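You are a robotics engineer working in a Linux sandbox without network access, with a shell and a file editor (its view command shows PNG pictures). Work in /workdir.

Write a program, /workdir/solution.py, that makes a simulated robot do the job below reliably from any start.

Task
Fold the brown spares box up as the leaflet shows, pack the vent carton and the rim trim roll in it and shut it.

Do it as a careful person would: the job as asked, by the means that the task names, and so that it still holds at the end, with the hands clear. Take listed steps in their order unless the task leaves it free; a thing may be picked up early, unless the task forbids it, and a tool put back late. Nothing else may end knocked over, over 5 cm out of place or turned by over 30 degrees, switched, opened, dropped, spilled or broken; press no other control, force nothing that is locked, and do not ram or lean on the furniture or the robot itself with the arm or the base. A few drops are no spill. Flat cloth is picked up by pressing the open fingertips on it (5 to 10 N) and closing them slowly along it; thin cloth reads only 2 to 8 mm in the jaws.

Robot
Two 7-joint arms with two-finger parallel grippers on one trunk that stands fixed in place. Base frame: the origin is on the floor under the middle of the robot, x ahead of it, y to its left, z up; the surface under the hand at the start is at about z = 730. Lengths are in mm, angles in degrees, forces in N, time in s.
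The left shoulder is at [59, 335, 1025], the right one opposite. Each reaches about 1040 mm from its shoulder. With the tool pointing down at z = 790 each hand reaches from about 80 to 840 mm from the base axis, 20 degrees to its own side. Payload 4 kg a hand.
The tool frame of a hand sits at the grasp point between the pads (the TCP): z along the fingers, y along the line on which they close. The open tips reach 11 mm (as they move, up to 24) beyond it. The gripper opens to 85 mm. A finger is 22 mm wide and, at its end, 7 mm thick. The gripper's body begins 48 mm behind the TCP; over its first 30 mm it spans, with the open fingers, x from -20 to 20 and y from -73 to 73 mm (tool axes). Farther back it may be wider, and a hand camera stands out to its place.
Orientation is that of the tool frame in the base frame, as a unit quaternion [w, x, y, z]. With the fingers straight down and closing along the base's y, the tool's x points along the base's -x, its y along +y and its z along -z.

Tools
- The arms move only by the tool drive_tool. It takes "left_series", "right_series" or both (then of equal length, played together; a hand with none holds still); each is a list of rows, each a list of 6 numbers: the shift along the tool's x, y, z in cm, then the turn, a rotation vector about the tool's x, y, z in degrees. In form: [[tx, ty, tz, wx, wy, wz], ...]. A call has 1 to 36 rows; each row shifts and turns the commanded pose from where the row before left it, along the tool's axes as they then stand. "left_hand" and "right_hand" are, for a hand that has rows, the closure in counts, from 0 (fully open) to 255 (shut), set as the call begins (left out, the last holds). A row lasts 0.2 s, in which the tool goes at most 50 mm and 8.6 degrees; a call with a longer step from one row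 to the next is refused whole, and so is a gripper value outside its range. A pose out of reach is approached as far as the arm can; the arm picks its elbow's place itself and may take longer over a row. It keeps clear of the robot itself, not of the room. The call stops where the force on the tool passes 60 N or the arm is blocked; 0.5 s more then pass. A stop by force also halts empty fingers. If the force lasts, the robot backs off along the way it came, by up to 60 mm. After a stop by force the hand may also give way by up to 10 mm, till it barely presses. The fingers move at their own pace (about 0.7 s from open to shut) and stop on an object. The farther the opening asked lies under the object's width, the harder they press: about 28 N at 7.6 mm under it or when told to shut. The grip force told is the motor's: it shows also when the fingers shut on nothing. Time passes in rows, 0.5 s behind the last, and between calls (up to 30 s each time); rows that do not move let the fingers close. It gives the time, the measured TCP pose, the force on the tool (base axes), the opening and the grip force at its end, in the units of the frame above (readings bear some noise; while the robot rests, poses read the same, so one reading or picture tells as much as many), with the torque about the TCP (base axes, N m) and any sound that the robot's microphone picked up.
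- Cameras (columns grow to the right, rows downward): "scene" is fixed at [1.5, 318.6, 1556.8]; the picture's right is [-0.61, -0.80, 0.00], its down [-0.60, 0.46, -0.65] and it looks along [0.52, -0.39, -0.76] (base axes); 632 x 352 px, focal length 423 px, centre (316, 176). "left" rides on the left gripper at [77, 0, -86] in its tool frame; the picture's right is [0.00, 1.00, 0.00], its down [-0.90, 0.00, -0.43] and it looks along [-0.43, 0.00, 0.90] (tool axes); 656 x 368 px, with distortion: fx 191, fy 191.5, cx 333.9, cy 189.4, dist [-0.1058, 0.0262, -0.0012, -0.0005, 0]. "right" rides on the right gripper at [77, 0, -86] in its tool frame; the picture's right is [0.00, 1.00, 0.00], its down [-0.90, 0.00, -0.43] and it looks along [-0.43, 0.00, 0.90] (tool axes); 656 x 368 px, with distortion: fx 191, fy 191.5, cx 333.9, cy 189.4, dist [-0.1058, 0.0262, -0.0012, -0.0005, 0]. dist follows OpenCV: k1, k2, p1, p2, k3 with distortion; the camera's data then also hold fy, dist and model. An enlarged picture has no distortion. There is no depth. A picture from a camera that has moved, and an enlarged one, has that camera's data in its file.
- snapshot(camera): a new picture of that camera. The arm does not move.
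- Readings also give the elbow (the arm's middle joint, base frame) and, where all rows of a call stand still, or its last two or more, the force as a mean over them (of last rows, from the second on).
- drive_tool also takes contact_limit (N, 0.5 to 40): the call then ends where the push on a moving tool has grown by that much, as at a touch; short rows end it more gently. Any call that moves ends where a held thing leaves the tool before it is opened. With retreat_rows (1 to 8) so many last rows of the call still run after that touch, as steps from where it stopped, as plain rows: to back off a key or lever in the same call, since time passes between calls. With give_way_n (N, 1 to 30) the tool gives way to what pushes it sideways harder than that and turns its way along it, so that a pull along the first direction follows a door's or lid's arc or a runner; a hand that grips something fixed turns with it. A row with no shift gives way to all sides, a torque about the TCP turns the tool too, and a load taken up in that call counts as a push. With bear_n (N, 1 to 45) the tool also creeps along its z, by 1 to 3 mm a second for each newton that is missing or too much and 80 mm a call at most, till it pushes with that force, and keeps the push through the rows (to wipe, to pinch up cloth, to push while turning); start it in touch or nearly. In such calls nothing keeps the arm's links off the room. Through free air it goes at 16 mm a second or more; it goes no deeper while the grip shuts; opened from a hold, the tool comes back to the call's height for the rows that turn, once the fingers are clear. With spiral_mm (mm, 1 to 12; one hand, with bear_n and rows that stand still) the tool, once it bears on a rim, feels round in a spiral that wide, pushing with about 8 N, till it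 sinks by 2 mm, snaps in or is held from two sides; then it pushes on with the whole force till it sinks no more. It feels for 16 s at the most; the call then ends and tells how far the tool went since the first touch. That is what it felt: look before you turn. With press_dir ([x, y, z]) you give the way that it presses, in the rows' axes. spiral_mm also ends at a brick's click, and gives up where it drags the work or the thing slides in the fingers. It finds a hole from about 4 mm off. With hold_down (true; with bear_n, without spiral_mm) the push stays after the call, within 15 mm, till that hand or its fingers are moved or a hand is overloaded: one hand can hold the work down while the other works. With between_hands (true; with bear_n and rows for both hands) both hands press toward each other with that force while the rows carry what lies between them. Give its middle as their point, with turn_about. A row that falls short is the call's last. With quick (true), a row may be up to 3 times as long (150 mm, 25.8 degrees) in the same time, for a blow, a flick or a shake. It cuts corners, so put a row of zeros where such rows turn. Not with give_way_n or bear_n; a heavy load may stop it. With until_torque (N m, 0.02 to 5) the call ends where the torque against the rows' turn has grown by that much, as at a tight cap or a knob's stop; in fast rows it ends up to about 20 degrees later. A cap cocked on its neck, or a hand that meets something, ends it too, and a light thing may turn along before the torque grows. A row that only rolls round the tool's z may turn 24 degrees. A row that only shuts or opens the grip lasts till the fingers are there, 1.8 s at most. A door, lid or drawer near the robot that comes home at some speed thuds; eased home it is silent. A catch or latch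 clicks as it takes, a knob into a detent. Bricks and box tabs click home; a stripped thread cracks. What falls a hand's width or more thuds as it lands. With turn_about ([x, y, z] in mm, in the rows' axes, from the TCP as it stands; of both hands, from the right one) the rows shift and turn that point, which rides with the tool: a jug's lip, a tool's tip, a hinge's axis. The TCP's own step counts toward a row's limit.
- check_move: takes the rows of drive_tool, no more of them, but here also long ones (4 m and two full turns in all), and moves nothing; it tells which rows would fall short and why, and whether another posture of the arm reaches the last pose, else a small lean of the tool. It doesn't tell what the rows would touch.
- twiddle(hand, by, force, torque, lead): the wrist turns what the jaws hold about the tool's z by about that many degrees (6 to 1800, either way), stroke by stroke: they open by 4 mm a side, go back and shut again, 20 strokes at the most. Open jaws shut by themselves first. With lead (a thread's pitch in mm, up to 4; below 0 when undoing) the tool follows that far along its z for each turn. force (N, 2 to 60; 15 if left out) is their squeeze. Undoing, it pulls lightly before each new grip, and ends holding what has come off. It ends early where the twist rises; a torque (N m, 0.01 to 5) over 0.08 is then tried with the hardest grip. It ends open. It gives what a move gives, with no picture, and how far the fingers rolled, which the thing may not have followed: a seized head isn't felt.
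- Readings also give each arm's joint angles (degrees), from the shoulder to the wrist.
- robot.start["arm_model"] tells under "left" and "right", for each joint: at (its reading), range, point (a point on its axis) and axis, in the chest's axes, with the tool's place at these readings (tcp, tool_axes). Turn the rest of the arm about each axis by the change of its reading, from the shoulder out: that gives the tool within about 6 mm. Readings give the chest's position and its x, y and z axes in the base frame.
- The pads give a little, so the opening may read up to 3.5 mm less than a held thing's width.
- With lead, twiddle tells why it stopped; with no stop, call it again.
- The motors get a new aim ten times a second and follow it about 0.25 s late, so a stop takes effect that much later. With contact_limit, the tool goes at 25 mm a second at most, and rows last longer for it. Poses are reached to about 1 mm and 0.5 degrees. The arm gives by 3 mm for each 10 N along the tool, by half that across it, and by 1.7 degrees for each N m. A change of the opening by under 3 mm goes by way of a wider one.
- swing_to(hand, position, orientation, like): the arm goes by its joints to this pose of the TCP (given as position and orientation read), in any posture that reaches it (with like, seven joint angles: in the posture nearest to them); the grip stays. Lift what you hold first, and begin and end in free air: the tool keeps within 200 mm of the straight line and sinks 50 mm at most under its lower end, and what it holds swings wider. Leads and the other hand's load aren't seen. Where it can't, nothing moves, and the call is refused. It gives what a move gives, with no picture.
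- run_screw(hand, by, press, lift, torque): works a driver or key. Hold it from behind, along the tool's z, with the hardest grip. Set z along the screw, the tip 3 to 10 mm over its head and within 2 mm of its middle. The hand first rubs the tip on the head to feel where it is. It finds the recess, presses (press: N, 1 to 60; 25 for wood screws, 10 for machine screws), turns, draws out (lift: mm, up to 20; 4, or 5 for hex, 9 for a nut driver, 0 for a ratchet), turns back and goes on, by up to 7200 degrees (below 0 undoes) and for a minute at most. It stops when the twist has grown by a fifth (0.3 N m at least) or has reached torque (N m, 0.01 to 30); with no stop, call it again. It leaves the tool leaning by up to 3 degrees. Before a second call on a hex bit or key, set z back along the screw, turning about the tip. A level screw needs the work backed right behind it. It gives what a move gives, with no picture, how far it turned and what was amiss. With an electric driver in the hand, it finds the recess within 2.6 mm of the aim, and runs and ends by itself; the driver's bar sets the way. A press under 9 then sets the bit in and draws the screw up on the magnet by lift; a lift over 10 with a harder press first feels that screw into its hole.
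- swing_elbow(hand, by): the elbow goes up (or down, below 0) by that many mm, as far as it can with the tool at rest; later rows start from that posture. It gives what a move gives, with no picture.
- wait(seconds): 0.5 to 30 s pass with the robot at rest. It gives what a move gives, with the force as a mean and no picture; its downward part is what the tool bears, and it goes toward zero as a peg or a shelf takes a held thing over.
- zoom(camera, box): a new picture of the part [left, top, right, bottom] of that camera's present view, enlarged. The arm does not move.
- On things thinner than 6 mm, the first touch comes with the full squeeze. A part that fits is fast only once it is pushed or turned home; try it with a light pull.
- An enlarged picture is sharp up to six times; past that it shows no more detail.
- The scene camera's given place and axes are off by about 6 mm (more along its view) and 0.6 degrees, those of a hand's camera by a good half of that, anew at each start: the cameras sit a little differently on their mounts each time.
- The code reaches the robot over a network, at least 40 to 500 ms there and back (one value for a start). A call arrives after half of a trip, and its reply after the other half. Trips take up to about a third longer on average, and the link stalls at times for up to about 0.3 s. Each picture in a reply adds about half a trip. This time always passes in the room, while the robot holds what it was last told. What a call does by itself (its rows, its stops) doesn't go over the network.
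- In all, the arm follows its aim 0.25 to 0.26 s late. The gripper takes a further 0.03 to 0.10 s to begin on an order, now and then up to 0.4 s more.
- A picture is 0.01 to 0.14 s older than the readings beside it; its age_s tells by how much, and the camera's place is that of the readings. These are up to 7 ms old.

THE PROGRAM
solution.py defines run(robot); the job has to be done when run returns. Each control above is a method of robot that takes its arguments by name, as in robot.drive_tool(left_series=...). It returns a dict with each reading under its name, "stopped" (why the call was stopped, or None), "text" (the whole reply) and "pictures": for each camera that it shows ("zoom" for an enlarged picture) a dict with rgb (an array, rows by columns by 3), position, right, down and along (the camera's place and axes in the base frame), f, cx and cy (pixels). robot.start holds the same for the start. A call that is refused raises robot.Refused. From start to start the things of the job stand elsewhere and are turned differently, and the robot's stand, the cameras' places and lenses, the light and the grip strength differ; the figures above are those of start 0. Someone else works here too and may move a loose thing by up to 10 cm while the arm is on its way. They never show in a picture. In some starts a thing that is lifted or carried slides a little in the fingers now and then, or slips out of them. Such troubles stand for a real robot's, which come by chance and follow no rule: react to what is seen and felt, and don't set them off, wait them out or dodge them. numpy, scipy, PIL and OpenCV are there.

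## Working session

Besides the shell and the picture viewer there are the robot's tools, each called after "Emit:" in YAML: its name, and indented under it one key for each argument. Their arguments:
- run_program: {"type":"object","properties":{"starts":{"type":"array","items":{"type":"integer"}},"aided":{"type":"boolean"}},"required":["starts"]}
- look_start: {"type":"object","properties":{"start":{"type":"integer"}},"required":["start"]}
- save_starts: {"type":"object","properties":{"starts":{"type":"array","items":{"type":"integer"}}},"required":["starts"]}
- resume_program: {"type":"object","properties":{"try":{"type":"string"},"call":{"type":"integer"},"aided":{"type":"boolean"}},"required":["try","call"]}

Start 0 reads:
time_s: 0.0
left_position: [513.8, 176.6, 1014.3]
left_orientation: [0.001, -0.001, 1.0, 0.0]
left_force: [-0.3, 0.3, -0.6]
left_ft_torque: [0.03, 0.02, 0.01]
left_gripper_width: 85.3
left_grasp_force: 0.1
left_joint angles: [-7.4, 30.9, -43.5, 79.6, 21.3, 77.8, 143.5]
left_elbow: [268.8, 366.6, 1390.3]
right_position: [498.7, -216.0, 975.7]
right_orientation: [0.001, 0.0, 1.0, 0.0]
right_force: [0.8, -0.2, 0.6]
right_ft_torque: [0.01, 0.04, 0.0]
right_gripper_width: 85.3
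right_grasp_force: 0.0
right_joint angles: [-16.5, 31.2, -48.7, 89.4, 24.4, 70.5, 143.6]
right_elbow: [262.6, -397.6, 1385.1]
chest position: [-0.1, 0.1, 1024.8]
chest axes: [[1.0, 0.0004, 0.0], [-0.0004, 1.0, 0.0], [0.0, 0.0, 1.0]]
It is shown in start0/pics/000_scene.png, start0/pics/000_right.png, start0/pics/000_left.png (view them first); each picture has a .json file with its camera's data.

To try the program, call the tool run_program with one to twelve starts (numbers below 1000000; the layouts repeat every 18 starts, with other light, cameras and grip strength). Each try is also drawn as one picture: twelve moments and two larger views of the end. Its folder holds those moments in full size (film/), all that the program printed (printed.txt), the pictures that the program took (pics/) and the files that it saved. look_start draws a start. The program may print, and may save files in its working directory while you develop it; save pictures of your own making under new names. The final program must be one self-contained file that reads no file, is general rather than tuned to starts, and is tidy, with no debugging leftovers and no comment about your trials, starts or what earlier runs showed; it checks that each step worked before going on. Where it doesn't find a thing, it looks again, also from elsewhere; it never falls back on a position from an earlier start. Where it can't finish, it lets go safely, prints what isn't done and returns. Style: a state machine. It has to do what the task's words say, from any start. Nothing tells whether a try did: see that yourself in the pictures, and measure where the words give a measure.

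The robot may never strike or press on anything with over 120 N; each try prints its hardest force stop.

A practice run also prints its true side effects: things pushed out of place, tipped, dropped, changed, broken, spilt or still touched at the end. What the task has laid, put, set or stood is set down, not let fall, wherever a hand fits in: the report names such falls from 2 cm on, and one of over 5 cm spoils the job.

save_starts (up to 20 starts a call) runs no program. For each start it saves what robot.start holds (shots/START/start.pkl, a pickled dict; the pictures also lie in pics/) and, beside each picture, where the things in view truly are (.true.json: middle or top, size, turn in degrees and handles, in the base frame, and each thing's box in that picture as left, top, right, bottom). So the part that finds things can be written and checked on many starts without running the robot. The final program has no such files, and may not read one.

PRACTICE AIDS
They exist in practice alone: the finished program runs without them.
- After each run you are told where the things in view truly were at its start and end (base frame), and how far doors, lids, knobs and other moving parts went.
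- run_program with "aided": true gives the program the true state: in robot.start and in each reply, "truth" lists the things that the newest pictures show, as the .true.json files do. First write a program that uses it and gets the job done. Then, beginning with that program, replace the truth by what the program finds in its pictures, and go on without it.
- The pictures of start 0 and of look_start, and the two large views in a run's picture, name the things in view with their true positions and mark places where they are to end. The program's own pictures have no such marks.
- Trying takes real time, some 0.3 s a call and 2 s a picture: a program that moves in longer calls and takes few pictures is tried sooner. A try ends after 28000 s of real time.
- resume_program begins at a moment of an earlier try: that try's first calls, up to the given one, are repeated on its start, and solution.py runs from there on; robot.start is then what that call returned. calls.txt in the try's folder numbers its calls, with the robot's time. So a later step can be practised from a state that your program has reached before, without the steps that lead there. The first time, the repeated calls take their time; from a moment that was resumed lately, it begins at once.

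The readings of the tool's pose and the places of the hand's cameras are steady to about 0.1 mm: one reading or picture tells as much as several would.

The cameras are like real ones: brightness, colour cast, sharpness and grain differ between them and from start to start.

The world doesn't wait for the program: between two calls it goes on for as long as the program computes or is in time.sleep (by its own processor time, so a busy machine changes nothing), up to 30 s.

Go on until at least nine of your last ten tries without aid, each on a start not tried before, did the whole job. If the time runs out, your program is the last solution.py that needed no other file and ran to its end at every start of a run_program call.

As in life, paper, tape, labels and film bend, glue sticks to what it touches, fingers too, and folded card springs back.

```bash
cd /workdir; ls -laR . | head -50; cat start0/pics/*.json; nproc; free -g; python3 -V
```

```text
.:
total 16
drwxr-xr-x  4 agent agent 4096 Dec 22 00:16 .
drwxr-xr-x 22 root  root  4096 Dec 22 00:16 ..
drwxr-xr-x  2 agent agent 4096 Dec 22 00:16 pics
drwxr-xr-x  3 agent agent 4096 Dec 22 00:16 start0

./pics:
total 8
drwxr-xr-x 2 agent agent 4096 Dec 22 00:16 .
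drwxr-xr-x 4 agent agent 4096 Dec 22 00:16 ..

./start0:
total 12
drwxr-xr-x 3 agent agent 4096 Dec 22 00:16 .
drwxr-xr-x 4 agent agent 4096 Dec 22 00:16 ..
drwxr-xr-x 2 agent agent 4096 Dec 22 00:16 pics

./start0/pics:
total 992
drwxr-xr-x 2 agent agent   4096 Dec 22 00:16 .
drwxr-xr-x 3 agent agent   4096 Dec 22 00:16 ..
-rw-r--r-- 1 agent agent    274 Jan  1  1970 000_left.json
-rw-r--r-- 1 agent agent 329149 Jan  1  1970 000_left.png
-rw-r--r-- 1 agent agent    276 Jan  1  1970 000_right.json
-rw-r--r-- 1 agent agent 321121 Jan  1  1970 000_right.png
-rw-r--r-- 1 agent agent    191 Jan  1  1970 000_scene.json
-rw-r--r-- 1 agent agent 339003 Jan  1  1970 000_scene.png
{"position": [436.7, 176.2, 1100.1], "right": [-0.0006, 1.0, -0.0003], "down": [0.9024, 0.0007, 0.4308], "along": [0.4308, 0.0001, -0.9024], "f": 191.0, "cx": 333.9, "cy": 189.4, "fy": 191.5, "dist": [-0.1058, 0.0262, -0.0012, -0.0005, 0], "model": "radial", "age_s": 0.028}{"position": [422.2, -216.5, 1061.9], "right": [0.0002, 1.0, -0.0001], "down": [0.9023, -0.0002, 0.4311], "along": [0.4311, -0.0002, -0.9023], "f": 191.0, "cx": 333.9, "cy": 189.4, "fy": 191.5, "dist": [-0.1058, 0.0262, -0.0012, -0.0005, 0], "model": "radial", "age_s": 0.037}{"position": [1.5, 318.6, 1556.8], "right": [-0.6053, -0.796, 0.0], "down": [-0.6035, 0.459, -0.652], "along": [0.519, -0.3947, -0.7582], "f": 423.3, "cx": 316.0, "cy": 176.0, "age_s": 0.101}2
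               total        used        free      shared  buff/cache   available
Mem:               3           0           3           0           0           3
Swap:              0           0           0
Python 3.13.15
```

View /workdir/start0/pics/000_scene.png

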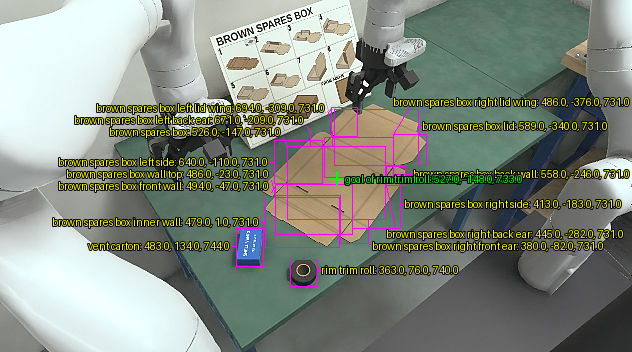

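View /workdir/start0/pics/000_right.png

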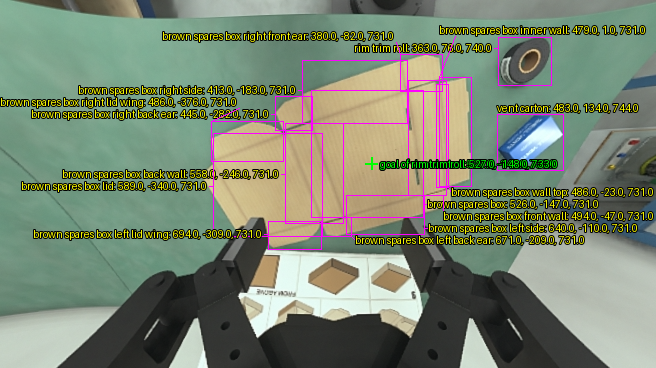

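View /workdir/start0/pics/000_left.png

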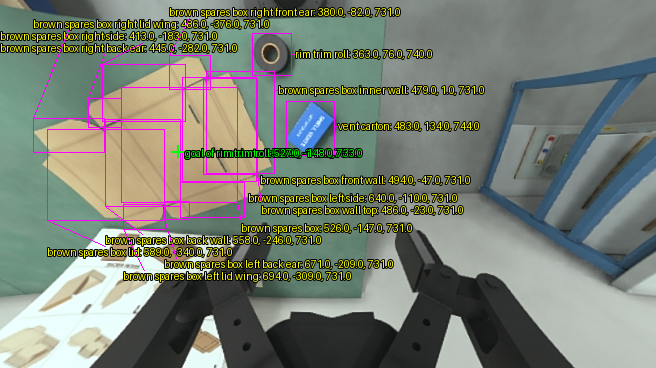

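Emit:
save_starts:
  starts: [0,1,2,3,4,5,6,7,8,9,10,11,12,13,14,15,16,17]

```text
shots/0: start.pkl, pics/000_scene.true.json, pics/000_right.true.json, pics/000_left.true.json
shots/1: start.pkl, pics/000_scene.true.json, pics/000_right.true.json, pics/000_left.true.json
shots/2: start.pkl, pics/000_scene.true.json, pics/000_right.true.json, pics/000_left.true.json
shots/3: start.pkl, pics/000_scene.true.json, pics/000_right.true.json, pics/000_left.true.json
shots/4: start.pkl, pics/000_scene.true.json, pics/000_right.true.json, pics/000_left.true.json
shots/5: start.pkl, pics/000_scene.true.json, pics/000_right.true.json, pics/000_left.true.json
shots/6: start.pkl, pics/000_scene.true.json, pics/000_right.true.json, pics/000_left.true.json
shots/7: start.pkl, pics/000_scene.true.json, pics/000_right.true.json, pics/000_left.true.json
shots/8: start.pkl, pics/000_scene.true.json, pics/000_right.true.json, pics/000_left.true.json
shots/9: start.pkl, pics/000_scene.true.json, pics/000_right.true.json, pics/000_left.true.json
shots/10: start.pkl, pics/000_scene.true.json, pics/000_right.true.json, pics/000_left.true.json
shots/11: start.pkl, pics/000_scene.true.json, pics/000_right.true.json, pics/000_left.true.json
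shots/12: start.pkl, pics/000_scene.true.json, pics/000_right.true.json, pics/000_left.true.json
shots/13: start.pkl, pics/000_scene.true.json, pics/000_right.true.json, pics/000_left.true.json
shots/14: start.pkl, pics/000_scene.true.json, pics/000_right.true.json, pics/000_left.true.json
shots/15: start.pkl, pics/000_scene.true.json, pics/000_right.true.json, pics/000_left.true.json
shots/16: start.pkl, pics/000_scene.true.json, pics/000_right.true.json, pics/000_left.true.json
shots/17: start.pkl, pics/000_scene.true.json, pics/000_right.true.json, pics/000_left.true.json
```

```bash
cd /workdir; ls shots/0 shots/0/pics; cat shots/0/pics/000_scene.true.json; python3 -c "
import pickle
d=pickle.load(open('shots/0/start.pkl','rb'))
for k,v in d.items():
    if k!='pictures': print(k,':',v)
    else:
        for c,p in v.items(): print(c,{a:(b if a!='rgb' else b.shape) for a,b in p.items()})
"
python3 -c "
from PIL import Image
W=Image.new('RGB',(632*3,352*6))
for i in range(18):
    W.paste(Image.open(f'shots/{i}/pics/000_scene.png'),((i%3)*632,(i//3)*352))
W.crop((0,0,632*3,352*3)).save('m1.png');W.crop((0,352*3,632*3,352*6)).save('m2.png')
"; pip list 2>/dev/null
```

```text
shots/0:
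pics
start.pkl

shots/0/pics:
000_left.json
000_left.png
000_left.true.json
000_right.json
000_right.png
000_right.true.json
000_scene.json
000_scene.png
000_scene.true.json
{"time_s": 0.0, "things": [{"name": "brown spares box", "centre": [526.0, -147.0, 731.0], "size": [193.0, 163.0, 3.0], "yaw": -162.0, "tilt": 0, "foot_top_z": [730.0, 733.0], "box": [287, 146, 385, 219]}, {"name": "vent carton", "centre": [483.0, 134.0, 744.0], "size": [80.0, 48.0, 28.0], "yaw": -38.0, "tilt": 0, "foot_top_z": [730.0, 758.0], "box": [236, 228, 263, 266]}, {"name": "brown spares box inside", "top": [527.0, -148.0, 733.0], "size": [166.0, 126.0], "yaw": -162.0}, {"name": "rim trim roll", "centre": [363.0, 76.0, 740.0], "size": [56.0, 56.0, 20.0], "yaw": 39.0, "tilt": 0, "foot_top_z": [730.0, 750.0], "box": [290, 259, 317, 286]}, {"name": "brown spares box back wall", "centre": [558.0, -246.0, 731.0], "moves": "turns", "axis": [-0.95, -0.31, 0.0], "pivot": [551.0, -224.0, 731.0], "now": -0.0, "shut_open": [90.0, 0.0], "box": [324, 137, 393, 177]}, {"name": "brown spares box right back ear", "centre": [445.0, -282.0, 731.0], "handles": [[455.0, -299.0, 731.0]], "moves": "turns", "axis": [-0.95, -0.31, 0.0], "pivot": [436.0, -258.0, 731.0], "now": 0.0, "shut_open": [90.0, 0.0], "box": [386, 166, 405, 185]}, {"name": "brown spares box right side", "centre": [413.0, -183.0, 731.0], "moves": "turns", "axis": [-0.31, 0.95, 0.0], "pivot": [434.0, -176.0, 731.0], "now": 0.0, "shut_open": [90.0, 0.0], "box": [352, 178, 400, 228]}, {"name": "brown spares box lid", "centre": [589.0, -340.0, 731.0], "moves": "turns", "axis": [-0.95, -0.31, 0.0], "pivot": [565.0, -267.0, 731.0], "now": 0.0, "shut_open": [90.0, 0.0], "box": [334, 109, 418, 165]}, {"name": "brown spares box right lid wing", "centre":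 [486.0, -376.0, 731.0], "handles": [[478.0, -390.0, 731.0]], "moves": "turns", "axis": [-0.31, 0.95, 0.0], "pivot": [501.0, -368.0, 731.0], "now": 0.0, "shut_open": [90.0, 0.0], "box": [393, 134, 426, 165]}, {"name": "brown spares box front wall", "centre": [494.0, -47.0, 731.0], "moves": "turns", "axis": [0.95, 0.31, 0.0], "pivot": [501.0, -69.0, 731.0], "now": -0.0, "shut_open": [90.0, 0.0], "box": [275, 184, 352, 234]}, {"name": "brown spares box left back ear", "centre": [671.0, -209.0, 731.0], "handles": [[668.0, -230.0, 731.0]], "moves": "turns", "axis": [-0.95, -0.31, 0.0], "pivot": [664.0, -184.0, 731.0], "now": 0.0, "shut_open": [90.0, 0.0], "box": [310, 131, 332, 146]}, {"name": "brown spares box left side", "centre": [640.0, -110.0, 731.0], "moves": "turns", "axis": [0.31, -0.95, 0.0], "pivot": [618.0, -117.0, 731.0], "now": 0.0, "shut_open": [90.0, 0.0], "box": [274, 140, 322, 183]}, {"name": "brown spares box right front ear", "centre": [380.0, -82.0, 731.0], "handles": [[377.0, -59.0, 731.0]], "moves": "turns", "axis": [0.95, 0.31, 0.0], "pivot": [388.0, -109.0, 731.0], "now": -0.0, "shut_open": [90.0, 0.0], "box": [340, 219, 368, 243]}, {"name": "brown spares box wall top", "centre": [486.0, -23.0, 731.0], "moves": "turns", "axis": [0.95, 0.31, 0.0], "pivot": [487.0, -26.0, 731.0], "now": -0.0, "shut_open": [90.0, 0.0], "box": [275, 195, 340, 234]}, {"name": "brown spares box left lid wing", "centre": [694.0, -309.0, 731.0], "handles": [[708.0, -315.0, 731.0]], "moves": "turns", "axis": [0.31, -0.95, 0.0], "pivot": [676.0, -312.0, 731.0], "now": 0.0, "shut_open": [90.0, 0.0], "box": [331, 107, 357, 136]}, {"name": "brown spares box inner wall", "centre": [479.0, 1.0, 731.0], "handles": [[474.0, 15.0, 731.0]], "moves": "turns", "axis": [0.95, 0.31, 0.0], "pivot":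 [485.0, -20.0, 731.0], "now": 0.0, "shut_open": [90.0, 0.0], "box": [265, 197, 339, 247]}]}stopped : None
text : time_s: 0.0
left_position: [513.8, 176.6, 1014.3]
left_orientation: [0.001, -0.001, 1.0, 0.0]
left_force: [-0.3, 0.3, -0.6]
left_ft_torque: [0.03, 0.02, 0.01]
left_gripper_width: 85.3
left_grasp_force: 0.1
left_joint angles: [-7.4, 30.9, -43.5, 79.6, 21.3, 77.8, 143.5]
left_elbow: [268.8, 366.6, 1390.3]
right_position: [498.7, -216.0, 975.7]
right_orientation: [0.001, 0.0, 1.0, 0.0]
right_force: [0.8, -0.2, 0.6]
right_ft_torque: [0.01, 0.04, 0.0]
right_gripper_width: 85.3
right_grasp_force: 0.0
right_joint angles: [-16.5, 31.2, -48.7, 89.4, 24.4, 70.5, 143.6]
right_elbow: [262.6, -397.6, 1385.1]
chest position: [-0.1, 0.1, 1024.8]
chest axes: [[1.0, 0.0004, 0.0], [-0.0004, 1.0, 0.0], [0.0, 0.0, 1.0]]
time_s : 0.0
left_position : [513.8, 176.6, 1014.3]
left_orientation : [0.001, -0.001, 1.0, 0.0]
left_force : [-0.3, 0.3, -0.6]
left_ft_torque : [0.03, 0.02, 0.01]
left_gripper_width : 85.3
left_grasp_force : 0.1
left_joint angles : [-7.4, 30.9, -43.5, 79.6, 21.3, 77.8, 143.5]
left_elbow : [268.8, 366.6, 1390.3]
right_position : [498.7, -216.0, 975.7]
right_orientation : [0.001, 0.0, 1.0, 0.0]
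right_force : [0.8, -0.2, 0.6]
right_ft_torque : [0.01, 0.04, 0.0]
right_gripper_width : 85.3
right_grasp_force : 0.0
right_joint angles : [-16.5, 31.2, -48.7, 89.4, 24.4, 70.5, 143.6]
right_elbow : [262.6, -397.6, 1385.1]
chest position : [-0.1, 0.1, 1024.8]
chest axes : [[1.0, 0.0004, 0.0], [-0.0004, 1.0, 0.0], [0.0, 0.0, 1.0]]
scene {'position': array([1.5000e+00, 3.1860e+02, 1.5568e+03]), 'right': array([-0.6053, -0.796 ,  0.    ]), 'down': array([-0.6035,  0.459 , -0.652 ]), 'along': array([ 0.519 , -0.3947, -0.7582]), 'f': 423.3, 'cx': 316.0, 'cy': 176.0, 'age_s': 0.101, 'rgb': (352, 632, 3)}
right {'position': array([ 422.2, -216.5, 1061.9]), 'right': array([ 2.e-04,  1.e+00, -1.e-04]), 'down': array([ 9.023e-01, -2.000e-04,  4.311e-01]), 'along': array([ 4.311e-01, -2.000e-04, -9.023e-01]), 'f': 191.0, 'cx': 333.9, 'cy': 189.4, 'fy': 191.5, 'dist': array([-0.1058,  0.0262, -0.0012, -0.0005,  0.    ]), 'model': 'radial', 'age_s': 0.037, 'rgb': (368, 656, 3)}
left {'position': array([ 436.7,  176.2, 1100.1]), 'right': array([-6.e-04,  1.e+00, -3.e-04]), 'down': array([9.024e-01, 7.000e-04, 4.308e-01]), 'along': array([ 4.308e-01,  1.000e-04, -9.024e-01]), 'f': 191.0, 'cx': 333.9, 'cy': 189.4, 'fy': 191.5, 'dist': array([-0.1058,  0.0262, -0.0012, -0.0005,  0.    ]), 'model': 'radial', 'age_s': 0.028, 'rgb': (368, 656, 3)}
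arm_model : {'left': {'at': [-7.37, 30.93, -43.52, 79.57, 21.29, 77.77, 143.47], 'range': [[-175.0, 175.0], [-126.0, 126.0], [-175.0, 175.0], [2.0, 145.0], [-175.0, 175.0], [-117.0, 117.0], [-175.0, 175.0]], 'point': [[60.0, 330.0, -128.4], [59.3, 335.3, 0.0], [165.7, 355.5, 180.5], [269.8, 364.3, 363.2], [430.5, 238.1, 321.4], [513.6, 176.4, 299.0], [513.7, 176.4, 131.6]], 'axis': [[0.0, 0.0, -1.0], [-0.1283, 0.9917, 0.0], [0.5097, 0.066, 0.8578], [0.4928, 0.7949, -0.3539], [0.7859, -0.5812, -0.2112], [0.5948, 0.8039, 0.0011], [0.0011, 0.0005, -1.0]], 'slides': [False, False, False, False, False, False, False], 'tcp': [513.9, 176.4, -10.5], 'tool_axes': [[-1.0, -0.0005, -0.0011], [-0.0005, 1.0, 0.0005], [0.0011, 0.0005, -1.0]]}, 'right': {'at': [-16.48, 31.15, -48.75, 89.42, 24.37, 70.51, 143.61], 'range': [[-175.0, 175.0], [-126.0, 126.0], [-175.0, 175.0], [2.0, 145.0], [-175.0, 175.0], [-117.0, 117.0], [-175.0, 175.0]], 'point': [[60.0, -330.0, -128.4], [58.5, -335.2, 0.0], [161.0, -372.1, 180.0], [262.6, -397.8, 362.6], [418.2, -276.0, 295.8], [498.5, -216.6, 260.5], [498.6, -216.4, 93.1]], 'axis': [[0.0, 0.0, 1.0], [0.2836, 0.9589, 0.0], [-0.496, 0.1467, -0.8558], [-0.4299, 0.8148, 0.3889], [-0.7593, -0.5593, 0.3325], [-0.5932, 0.8051, -0.0003], [-0.0011, -0.0005, 1.0]], 'slides': [False, False, False, False, False, False, False], 'tcp': [498.8, -216.3, -49.0], 'tool_axes': [[-1.0, 0.0002, -0.0011], [0.0002, 1.0, 0.0005], [0.0011, 0.0005, -1.0]]}}
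```

View /workdir/m1.png

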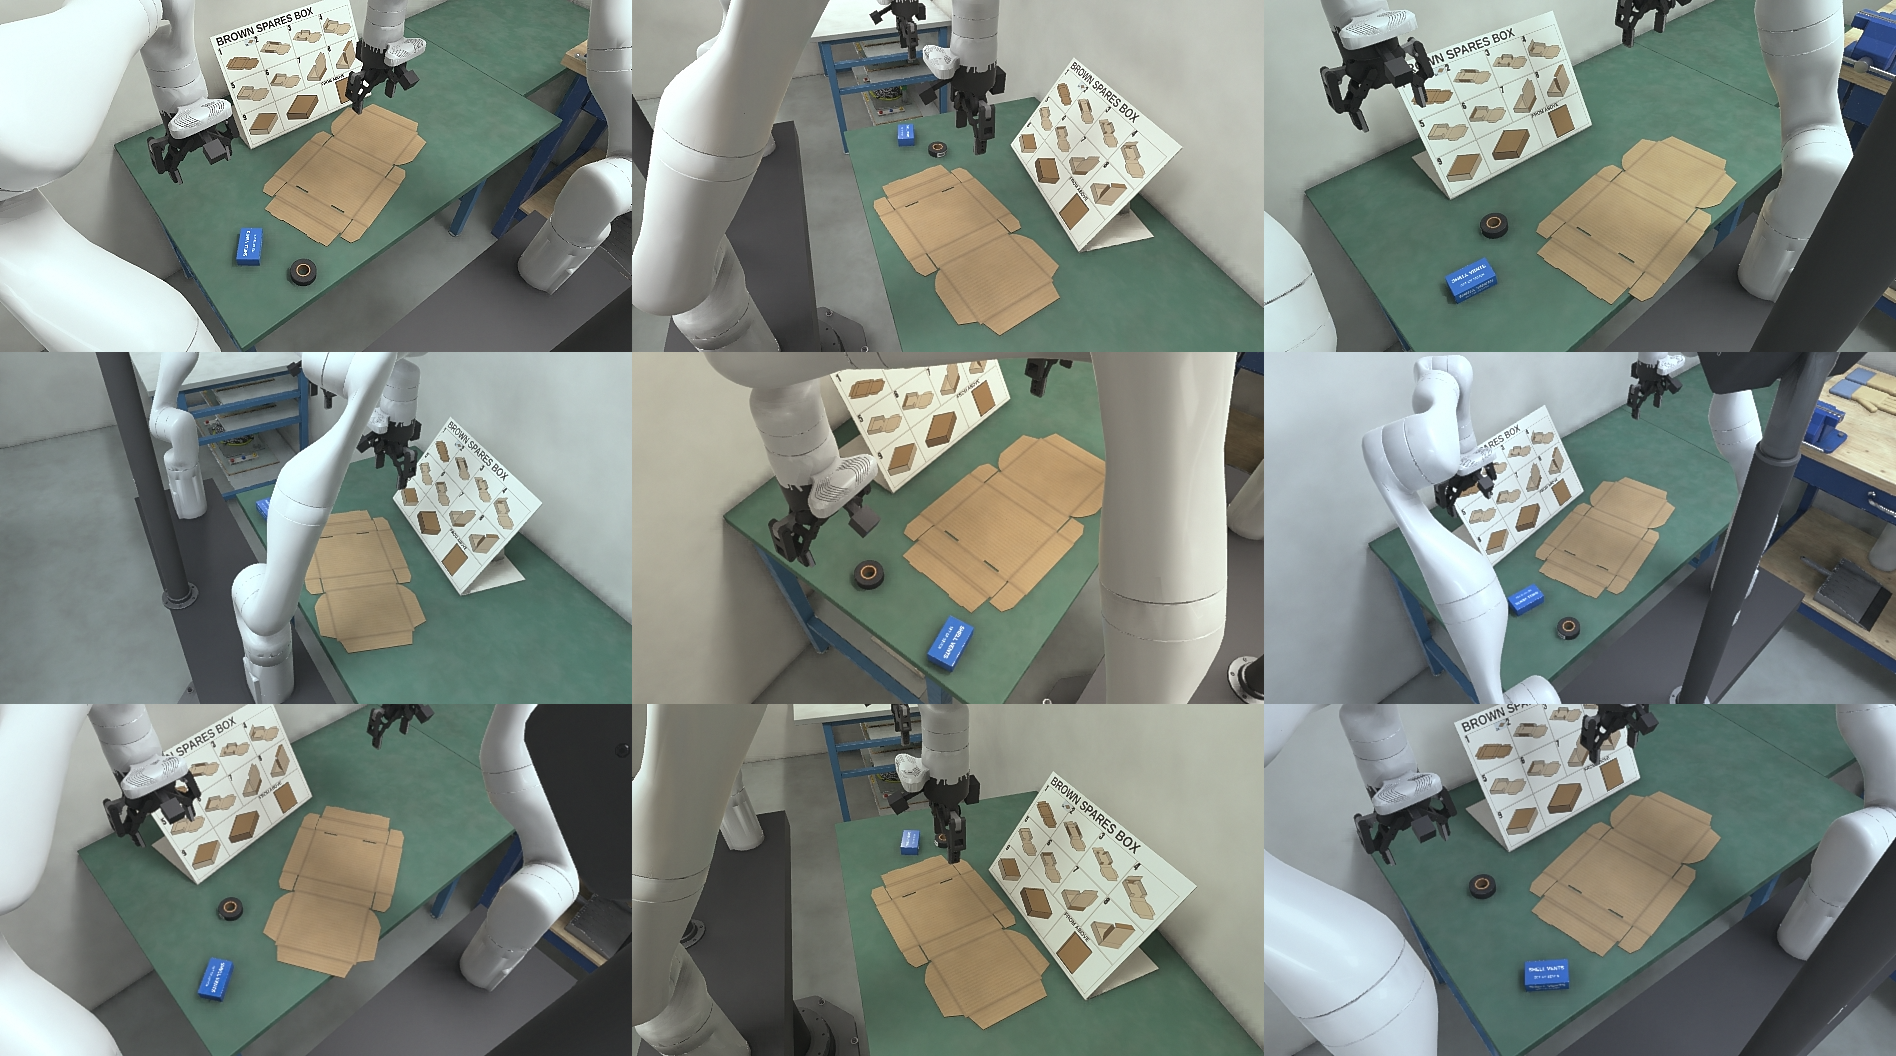

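View /workdir/m2.png

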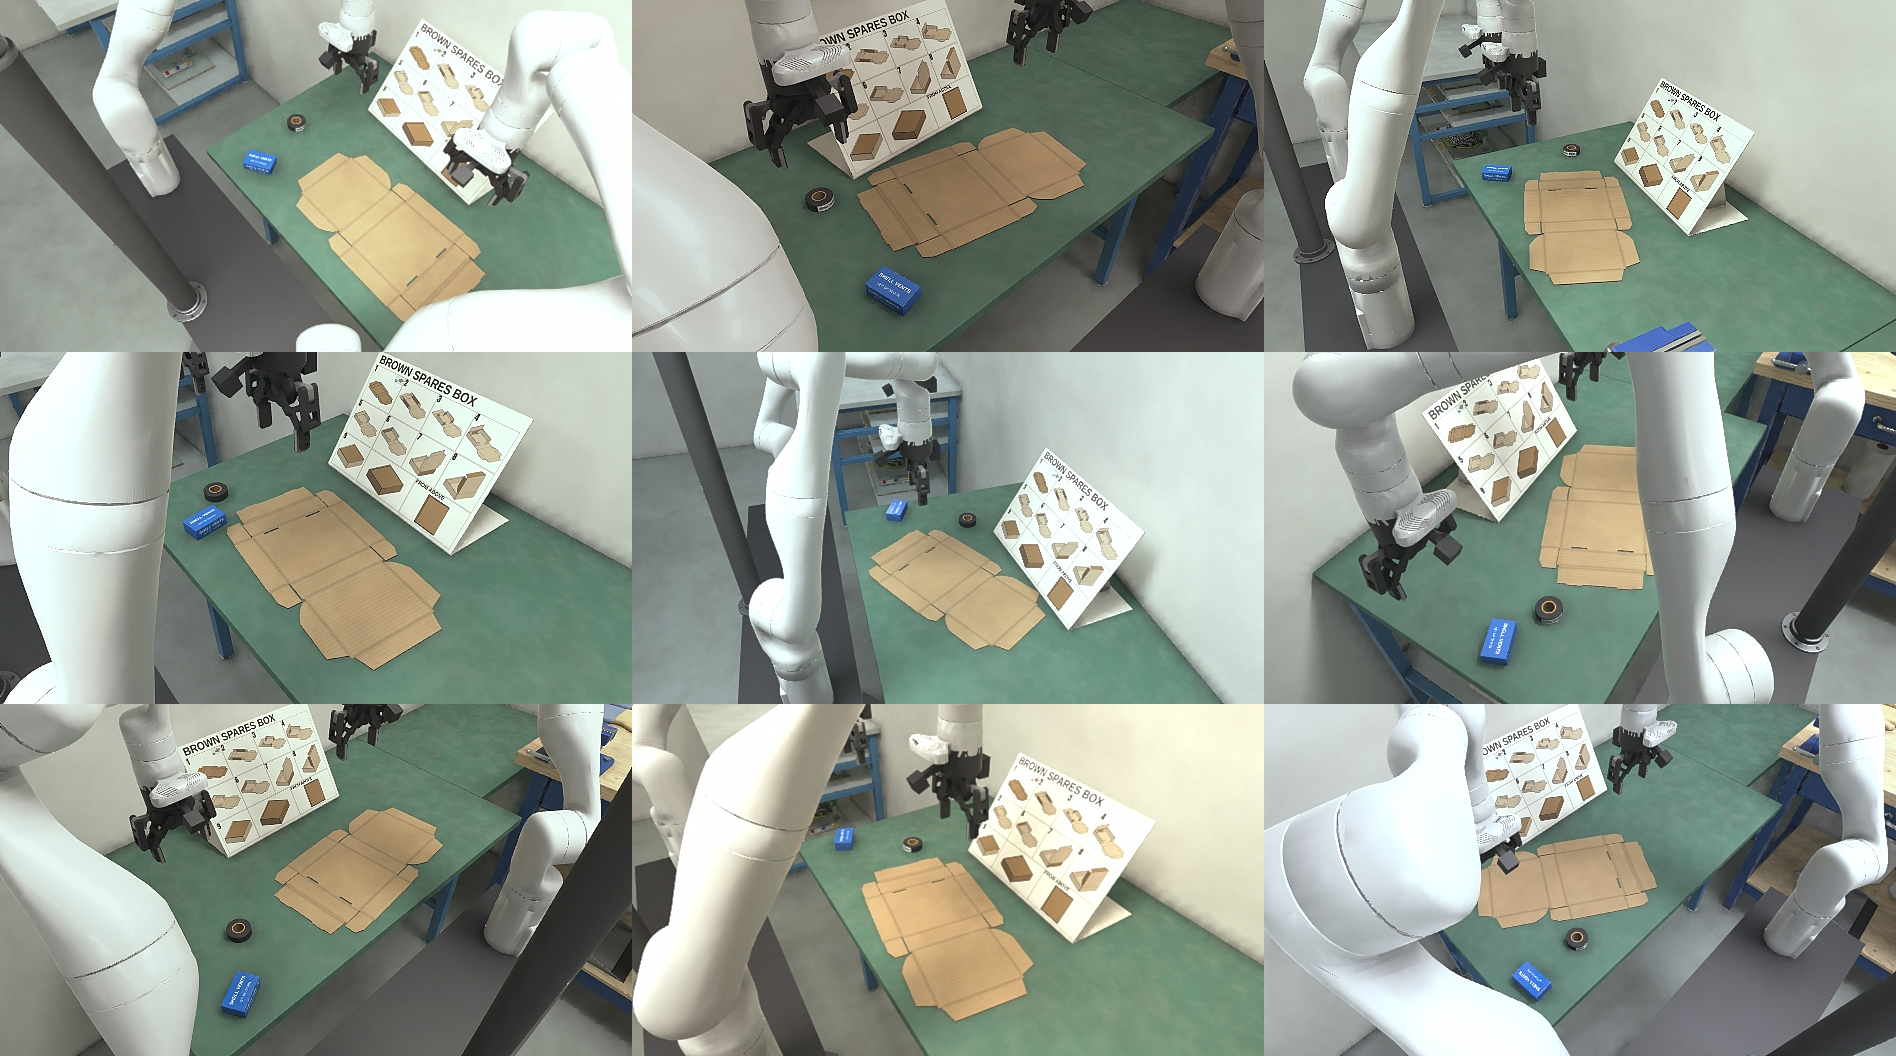

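```bash
cd /workdir; cat > tab.py <<'E'
import json,pickle,numpy as np
for i in range(18):
    T={}
    for c in ['scene','left','right']:
        for t in json.load(open(f'shots/{i}/pics/000_{c}.true.json'))['things']: T[t['name']]=t
    d=pickle.load(open(f'shots/{i}/start.pkl','rb'))
    b=T['brown spares box']
    print(i,'box',b['centre'],b['size'],b['yaw'],'| carton',T['vent carton']['centre'],T['vent carton']['size'],T['vent carton']['yaw'],'| roll',T['rim trim roll']['centre'],T['rim trim roll']['size'])
    print('    ',d['left_position'],d['right_position'],d['chest position'],d['arm_model']['left']['point'][0],d['arm_model']['right']['point'][0],[k for k in T if not k.startswith('brown')], len(T))
E
python3 tab.py
cat > solution.py <<'E'
import numpy as np
from PIL import Image
def run(robot):
    r=robot.zoom(camera="scene",box=[205,0,375,150])
    Image.fromarray(r['pictures']['zoom']['rgb']).save('leaf.png')
    print(r['text'])
    for k,b in enumerate([[210,20,290,100],[280,0,360,80],[220,75,300,150],[290,50,370,125]]):
        r=robot.zoom(camera="scene",box=b)
    r=robot.zoom(camera="scene",box=[255,95,435,255])
    print({k:v for k,v in r['pictures']['zoom'].items() if k!='rgb'})
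    print(dir(robot))
E
```

```text
0 box [526.0, -147.0, 731.0] [193.0, 163.0, 3.0] -162.0 | carton [483.0, 134.0, 744.0] [80.0, 48.0, 28.0] -38.0 | roll [363.0, 76.0, 740.0] [56.0, 56.0, 20.0]
     [513.8, 176.6, 1014.3] [498.7, -216.0, 975.7] [-0.1, 0.1, 1024.8] [60.0, 330.0, -128.4] [60.0, -330.0, -128.4] ['vent carton', 'rim trim roll'] 16
1 box [492.0, -99.0, 731.0] [193.0, 163.0, 3.0] -168.0 | carton [487.0, 254.0, 744.0] [80.0, 48.0, 28.0] -104.0 | roll [557.0, 155.0, 740.0] [56.0, 56.0, 20.0]
     [530.0, 334.8, 977.5] [511.7, -182.9, 1017.3] [0.1, 0.1, 1024.8] [60.0, 330.0, -128.4] [60.0, -330.0, -128.4] ['vent carton', 'rim trim roll'] 16
2 box [332.0, -251.0, 731.0] [193.0, 163.0, 3.0] -172.0 | carton [423.0, 69.0, 744.0] [80.0, 48.0, 28.0] -100.0 | roll [508.0, -41.0, 740.0] [56.0, 56.0, 20.0]
     [538.6, 72.5, 1063.2] [466.9, -418.2, 1051.1] [-0.2, 0.1, 1024.7] [60.0, 330.0, -128.4] [60.0, -330.0, -128.4] ['vent carton', 'rim trim roll', 'spares box leaflet'] 16
3 box [407.0, -40.0, 731.0] [193.0, 163.0, 3.0] 164.0 | carton [268.0, 222.0, 744.0] [80.0, 48.0, 28.0] -85.0 | roll [452.0, 286.0, 740.0] [56.0, 56.0, 20.0]
     [467.8, 276.7, 1042.0] [439.8, -134.0, 1047.3] [0.1, -0.0, 1025.0] [60.0, 330.0, -128.4] [60.0, -330.0, -128.4] ['vent carton', 'rim trim roll', 'spares box leaflet'] 16
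4 box [466.0, -7.0, 731.0] [193.0, 163.0, 3.0] 174.0 | carton [385.0, 251.0, 744.0] [80.0, 48.0, 28.0] 99.0 | roll [594.0, 234.0, 740.0] [56.0, 56.0, 20.0]
     [545.2, 309.9, 996.5] [448.6, -101.4, 1061.7] [0.1, 0.2, 1025.0] [60.0, 330.0, -128.4] [60.0, -330.0, -128.4] ['vent carton', 'rim trim roll'] 16
5 box [422.0, -215.0, 731.0] [193.0, 163.0, 3.0] -165.0 | carton [407.0, 72.0, 744.0] [80.0, 48.0, 28.0] 81.0 | roll [270.0, 51.0, 740.0] [56.0, 56.0, 20.0]
     [533.3, 104.5, 1017.4] [484.8, -457.6, 1046.5] [-0.1, -0.2, 1025.0] [60.0, 330.0, -128.4] [60.0, -330.0, -128.4] ['vent carton', 'rim trim roll', 'spares box leaflet'] 16
6 box [477.0, -307.0, 731.0] [193.0, 163.0, 3.0] 35.0 | carton [401.0, 122.0, 744.0] [80.0, 48.0, 28.0] 129.0 | roll [531.0, 2.0, 740.0] [56.0, 56.0, 20.0]
     [539.1, 69.4, 1061.3] [553.1, -510.0, 968.6] [0.1, -0.1, 1024.8] [60.0, 330.0, -128.4] [60.0, -330.0, -128.4] ['vent carton', 'rim trim roll', 'spares box leaflet'] 16
7 box [531.0, -73.0, 731.0] [193.0, 163.0, 3.0] -168.0 | carton [512.0, 184.0, 744.0] [80.0, 48.0, 28.0] 72.0 | roll [609.0, 172.0, 740.0] [56.0, 56.0, 20.0]
     [536.5, 324.7, 1002.0] [518.3, -163.4, 1005.3] [0.0, -0.1, 1024.8] [60.0, 330.0, -128.4] [60.0, -330.0, -128.4] ['vent carton', 'rim trim roll', 'spares box leaflet'] 16
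8 box [406.0, -139.0, 731.0] [193.0, 163.0, 3.0] -164.0 | carton [295.0, 118.0, 744.0] [80.0, 48.0, 28.0] -123.0 | roll [556.0, 107.0, 740.0] [56.0, 56.0, 20.0]
     [497.5, 218.1, 987.0] [505.6, -198.4, 988.1] [-0.1, -0.0, 1024.8] [60.0, 330.0, -128.4] [60.0, -330.0, -128.4] ['vent carton', 'rim trim roll', 'spares box leaflet'] 16
9 box [417.0, -218.0, 731.0] [193.0, 163.0, 3.0] 0.0 | carton [295.0, 208.0, 744.0] [80.0, 48.0, 28.0] -58.0 | roll [468.0, 262.0, 740.0] [56.0, 56.0, 20.0]
     [531.0, 115.4, 970.9] [469.4, -273.7, 1014.9] [-0.1, -0.0, 1024.8] [60.0, 330.0, -128.4] [60.0, -330.0, -128.4] ['vent carton', 'rim trim roll', 'spares box leaflet'] 16
10 box [561.0, -154.0, 731.0] [193.0, 163.0, 3.0] 170.0 | carton [424.0, 91.0, 744.0] [80.0, 48.0, 28.0] -164.0 | roll [709.0, 74.0, 740.0] [56.0, 56.0, 20.0]
     [526.3, 134.6, 1005.3] [521.2, -332.0, 1008.5] [-0.1, 0.0, 1024.7] [60.0, 330.0, -128.4] [60.0, -330.0, -128.4] ['vent carton', 'rim trim roll'] 16
11 box [594.0, -95.0, 731.0] [193.0, 163.0, 3.0] 157.0 | carton [453.0, 147.0, 744.0] [80.0, 48.0, 28.0] -36.0 | roll [727.0, 183.0, 740.0] [56.0, 56.0, 20.0]
     [497.9, 217.8, 1004.0] [442.2, -125.4, 1044.8] [-0.0, 0.0, 1024.8] [60.0, 330.0, -128.4] [60.0, -330.0, -128.4] ['vent carton', 'rim trim roll'] 16
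12 box [549.0, -30.0, 731.0] [193.0, 163.0, 3.0] 173.0 | carton [403.0, 155.0, 744.0] [80.0, 48.0, 28.0] 8.0 | roll [479.0, 242.0, 740.0] [56.0, 56.0, 20.0]
     [474.7, 264.8, 1009.5] [450.4, -92.5, 1058.1] [0.1, 0.1, 1024.7] [60.0, 330.0, -128.4] [60.0, -330.0, -128.4] ['vent carton', 'rim trim roll'] 16
13 box [420.0, -3.0, 731.0] [193.0, 163.0, 3.0] -150.0 | carton [373.0, 298.0, 744.0] [80.0, 48.0, 28.0] -118.0 | roll [576.0, 188.0, 740.0] [56.0, 56.0, 20.0]
     [455.7, 296.4, 1047.6] [375.7, -20.1, 1019.2] [0.1, -0.0, 1024.7] [60.0, 330.0, -128.4] [60.0, -330.0, -128.4] ['vent carton', 'rim trim roll'] 16
14 box [420.0, -48.0, 731.0] [193.0, 163.0, 3.0] -153.0 | carton [434.0, 330.0, 744.0] [80.0, 48.0, 28.0] 114.0 | roll [395.0, 219.0, 740.0] [56.0, 56.0, 20.0]
     [494.1, 386.1, 985.7] [528.1, -127.1, 1031.9] [-0.2, 0.1, 1024.9] [60.0, 330.0, -128.4] [60.0, -330.0, -128.4] ['vent carton', 'rim trim roll', 'spares box leaflet'] 16
15 box [441.0, -223.0, 731.0] [193.0, 163.0, 3.0] -174.0 | carton [338.0, 181.0, 744.0] [80.0, 48.0, 28.0] -58.0 | roll [475.0, 92.0, 740.0] [56.0, 56.0, 20.0]
     [525.5, 138.8, 989.9] [474.3, -265.9, 1057.7] [-0.1, -0.2, 1024.7] [60.0, 330.0, -128.4] [60.0, -330.0, -128.4] ['vent carton', 'rim trim roll'] 16
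16 box [506.0, -81.0, 731.0] [193.0, 163.0, 3.0] 171.0 | carton [434.0, 290.0, 744.0] [80.0, 48.0, 28.0] 63.0 | roll [593.0, 163.0, 740.0] [56.0, 56.0, 20.0]
     [483.5, 248.5, 1003.5] [512.2, -181.9, 1005.2] [-0.1, 0.1, 1024.8] [60.0, 330.0, -128.4] [60.0, -330.0, -128.4] ['vent carton', 'rim trim roll'] 16
17 box [553.0, -139.0, 731.0] [193.0, 163.0, 3.0] -32.0 | carton [411.0, 188.0, 744.0] [80.0, 48.0, 28.0] 5.0 | roll [419.0, 35.0, 740.0] [56.0, 56.0, 20.0]
     [518.7, 162.7, 1019.0] [537.2, -263.4, 998.5] [-0.1, -0.0, 1024.7] [60.0, 330.0, -128.4] [60.0, -330.0, -128.4] ['vent carton', 'rim trim roll'] 16
```

Emit:
run_program:
  starts: [0]
  aided: true

```text
start 0: the program ran to its end; ended at 1 s after 6 calls; force stops 0; side effects: none; picture: runs/002_start0/film.png
truly, at the start (base frame, mm): brown spares box middle [526.0, -147.0, 731.0], turned -162.0 degrees; vent carton middle [483.0, 134.0, 744.0], turned -38.0 degrees; brown spares box inside top [527.0, -148.0, 733.0], turned -162.0 degrees; rim trim roll middle [363.0, 76.0, 740.0], turned 39.0 degrees; brown spares box back wall middle [558.0, -246.0, 731.0], turned to -0.0 degrees (shut 90.0, open 0.0); brown spares box right back ear middle [445.0, -282.0, 731.0], turned to 0.0 degrees (shut 90.0, open 0.0); brown spares box right side middle [413.0, -183.0, 731.0], turned to 0.0 degrees (shut 90.0, open 0.0); brown spares box lid middle [589.0, -340.0, 731.0], turned to 0.0 degrees (shut 90.0, open 0.0); brown spares box right lid wing middle [486.0, -376.0, 731.0], turned to 0.0 degrees (shut 90.0, open 0.0); brown spares box front wall middle [494.0, -47.0, 731.0], turned to -0.0 degrees (shut 90.0, open 0.0); brown spares box left back ear middle [671.0, -209.0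, 731.0], turned to 0.0 degrees (shut 90.0, open 0.0); brown spares box left side middle [640.0, -110.0, 731.0], turned to 0.0 degrees (shut 90.0, open 0.0); brown spares box right front ear middle [380.0, -82.0, 731.0], turned to -0.0 degrees (shut 90.0, open 0.0); brown spares box wall top middle [486.0, -23.0, 731.0], turned to -0.0 degrees (shut 90.0, open 0.0); brown spares box left lid wing middle [694.0, -309.0, 731.0], turned to 0.0 degrees (shut 90.0, open 0.0); brown spares box inner wall middle [479.0, 1.0, 731.0], turned to 0.0 degrees (shut 90.0, open 0.0)
truly, at the end (base frame, mm): brown spares box middle [526.0, -147.0, 731.0], turned -162.0 degrees; vent carton middle [483.0, 134.0, 744.0], turned -38.0 degrees; brown spares box inside top [527.0, -148.0, 733.0], turned -162.0 degrees; rim trim roll middle [363.0, 76.0, 740.0], turned 39.0 degrees; brown spares box back wall middle [558.0, -246.0, 731.0], turned to -0.0 degrees (shut 90.0, open 0.0); brown spares box right back ear middle [445.0, -282.0, 731.0], turned to 0.0 degrees (shut 90.0, open 0.0); brown spares box right side middle [413.0, -183.0, 731.0], turned to 0.0 degrees (shut 90.0, open 0.0); brown spares box lid middle [589.0, -340.0, 731.0], turned to 0.0 degrees (shut 90.0, open 0.0); brown spares box right lid wing middle [486.0, -376.0, 731.0], turned to 0.0 degrees (shut 90.0, open 0.0); brown spares box front wall middle [494.0, -47.0, 731.0], turned to -0.0 degrees (shut 90.0, open 0.0); brown spares box left back ear middle [671.0, -209.0, 731.0], turned to 0.0 degrees (shut 90.0, open 0.0); brown spares box left side middle [640.0, -110.0, 731.0], turned to 0.0 degrees (shut 90.0, open 0.0); brown spares box right front ear middle [380.0, -82.0, 731.0], turned to -0.0 degrees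 (shut 90.0, open 0.0); brown spares box wall top middle [486.0, -23.0, 731.0], turned to -0.0 degrees (shut 90.0, open 0.0); brown spares box left lid wing middle [694.0, -309.0, 731.0], turned to 0.0 degrees (shut 90.0, open 0.0); brown spares box inner wall middle [479.0, 1.0, 731.0], turned to 0.0 degrees (shut 90.0, open 0.0)
truly, parts that move: brown spares box back wall turns from 90 (shut) to 0 (open) degrees: -0 at the start, -0 to -0 on the way, -0 at the end; brown spares box right back ear turns from 90 (shut) to 0 (open) degrees: 0 at the start, 0 to 0 on the way, 0 at the end; brown spares box right side turns from 90 (shut) to 0 (open) degrees: 0 at the start, 0 to 0 on the way, 0 at the end; brown spares box lid turns from 90 (shut) to 0 (open) degrees: 0 at the start, 0 to 0 on the way, 0 at the end; brown spares box right lid wing turns from 90 (shut) to 0 (open) degrees: 0 at the start, 0 to 0 on the way, 0 at the end; brown spares box front wall turns from 90 (shut) to 0 (open) degrees: -0 at the start, -0 to -0 on the way, -0 at the end; brown spares box left back ear turns from 90 (shut) to 0 (open) degrees: 0 at the start, 0 to 0 on the way, 0 at the end; brown spares box left side turns from 90 (shut) to 0 (open) degrees: 0 at the start, 0 to 0 on the way, 0 at the end
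2.35 times; it has an f, cx and cy of its own
{'position': array([1.5000e+00, 3.1860e+02, 1.5568e+03]), 'right': array([-0.6053, -0.796 ,  0.    ]), 'down': array([-0.6035,  0.459 , -0.652 ]), 'along': array([ 0.519 , -0.3947, -0.7582]), 'f': 931.4, 'cx': 252.2, 'cy': 178.2, 'age_s': 0.083}
['Refused', '__class__', '__delattr__', '__dict__', '__dir__', '__doc__', '__eq__', '__firstlineno__', '__format__', '__ge__', '__getattr__', '__getattribute__', '__getstate__', '__gt__', '__hash__', '__init__', '__init_subclass__', '__le__', '__lt__', '__module__', '__ne__', '__new__', '__reduce__', '__reduce_ex__', '__repr__', '__setattr__', '__sizeof__', '__static_attributes__', '__str__', '__subclasshook__', '__weakref__', '_answer', '_n', 'start']
```

```bash
cd /workdir; find runs -type f | head -50; cat runs/002_start0/calls.txt; python3 -c "
from PIL import Image
import glob
fs=sorted(glob.glob('runs/002_start0/pics/*zoom*.png'))
print(fs,[Image.open(f).size for f in fs])
W=Image.new('RGB',(1900,1300))
for i,f in enumerate(fs):
    im=Image.open(f); im=im.resize((int(im.width*630/im.height),630),Image.LANCZOS)
    W.paste(im,((i%3)*633,(i//3)*640))
W.save('m1.png')
"
```

```text
runs/002_start0/film/01_0s.png
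runs/002_start0/film/06_1s.png
runs/002_start0/film/03_0s.png
runs/002_start0/film/08_1s.png
runs/002_start0/film/11_1s.png
runs/002_start0/film/02_0s.png
runs/002_start0/film/00_0s.png
runs/002_start0/film/04_0s.png
runs/002_start0/film/07_1s.png
runs/002_start0/film/10_1s.png
runs/002_start0/film/05_0s.png
runs/002_start0/film/09_1s.png
runs/002_start0/calls.txt
runs/002_start0/leaf.png
runs/002_start0/solution.py
runs/002_start0/printed.txt
runs/002_start0/pics/004_zoom.png
runs/002_start0/pics/000_scene.png
runs/002_start0/pics/003_zoom.json
runs/002_start0/pics/005_zoom.png
runs/002_start0/pics/000_left.json
runs/002_start0/pics/000_left.png
runs/002_start0/pics/002_zoom.json
runs/002_start0/pics/000_scene.json
runs/002_start0/pics/000_right.png
runs/002_start0/pics/001_zoom.png
runs/002_start0/pics/001_zoom.json
runs/002_start0/pics/006_zoom.json
runs/002_start0/pics/006_zoom.png
runs/002_start0/pics/004_zoom.json
runs/002_start0/pics/003_zoom.png
runs/002_start0/pics/002_zoom.png
runs/002_start0/pics/005_zoom.json
runs/002_start0/pics/000_right.json
runs/002_start0/film.png
1 0.1 s zoom
2 0.5 s zoom
3 0.7 s zoom
4 0.9 s zoom
5 1.1 s zoom
6 1.3 s zoom
['runs/002_start0/pics/001_zoom.png', 'runs/002_start0/pics/002_zoom.png', 'runs/002_start0/pics/003_zoom.png', 'runs/002_start0/pics/004_zoom.png', 'runs/002_start0/pics/005_zoom.png', 'runs/002_start0/pics/006_zoom.png'] [(632, 352), (632, 352), (632, 352), (632, 352), (632, 352), (632, 352)]
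```

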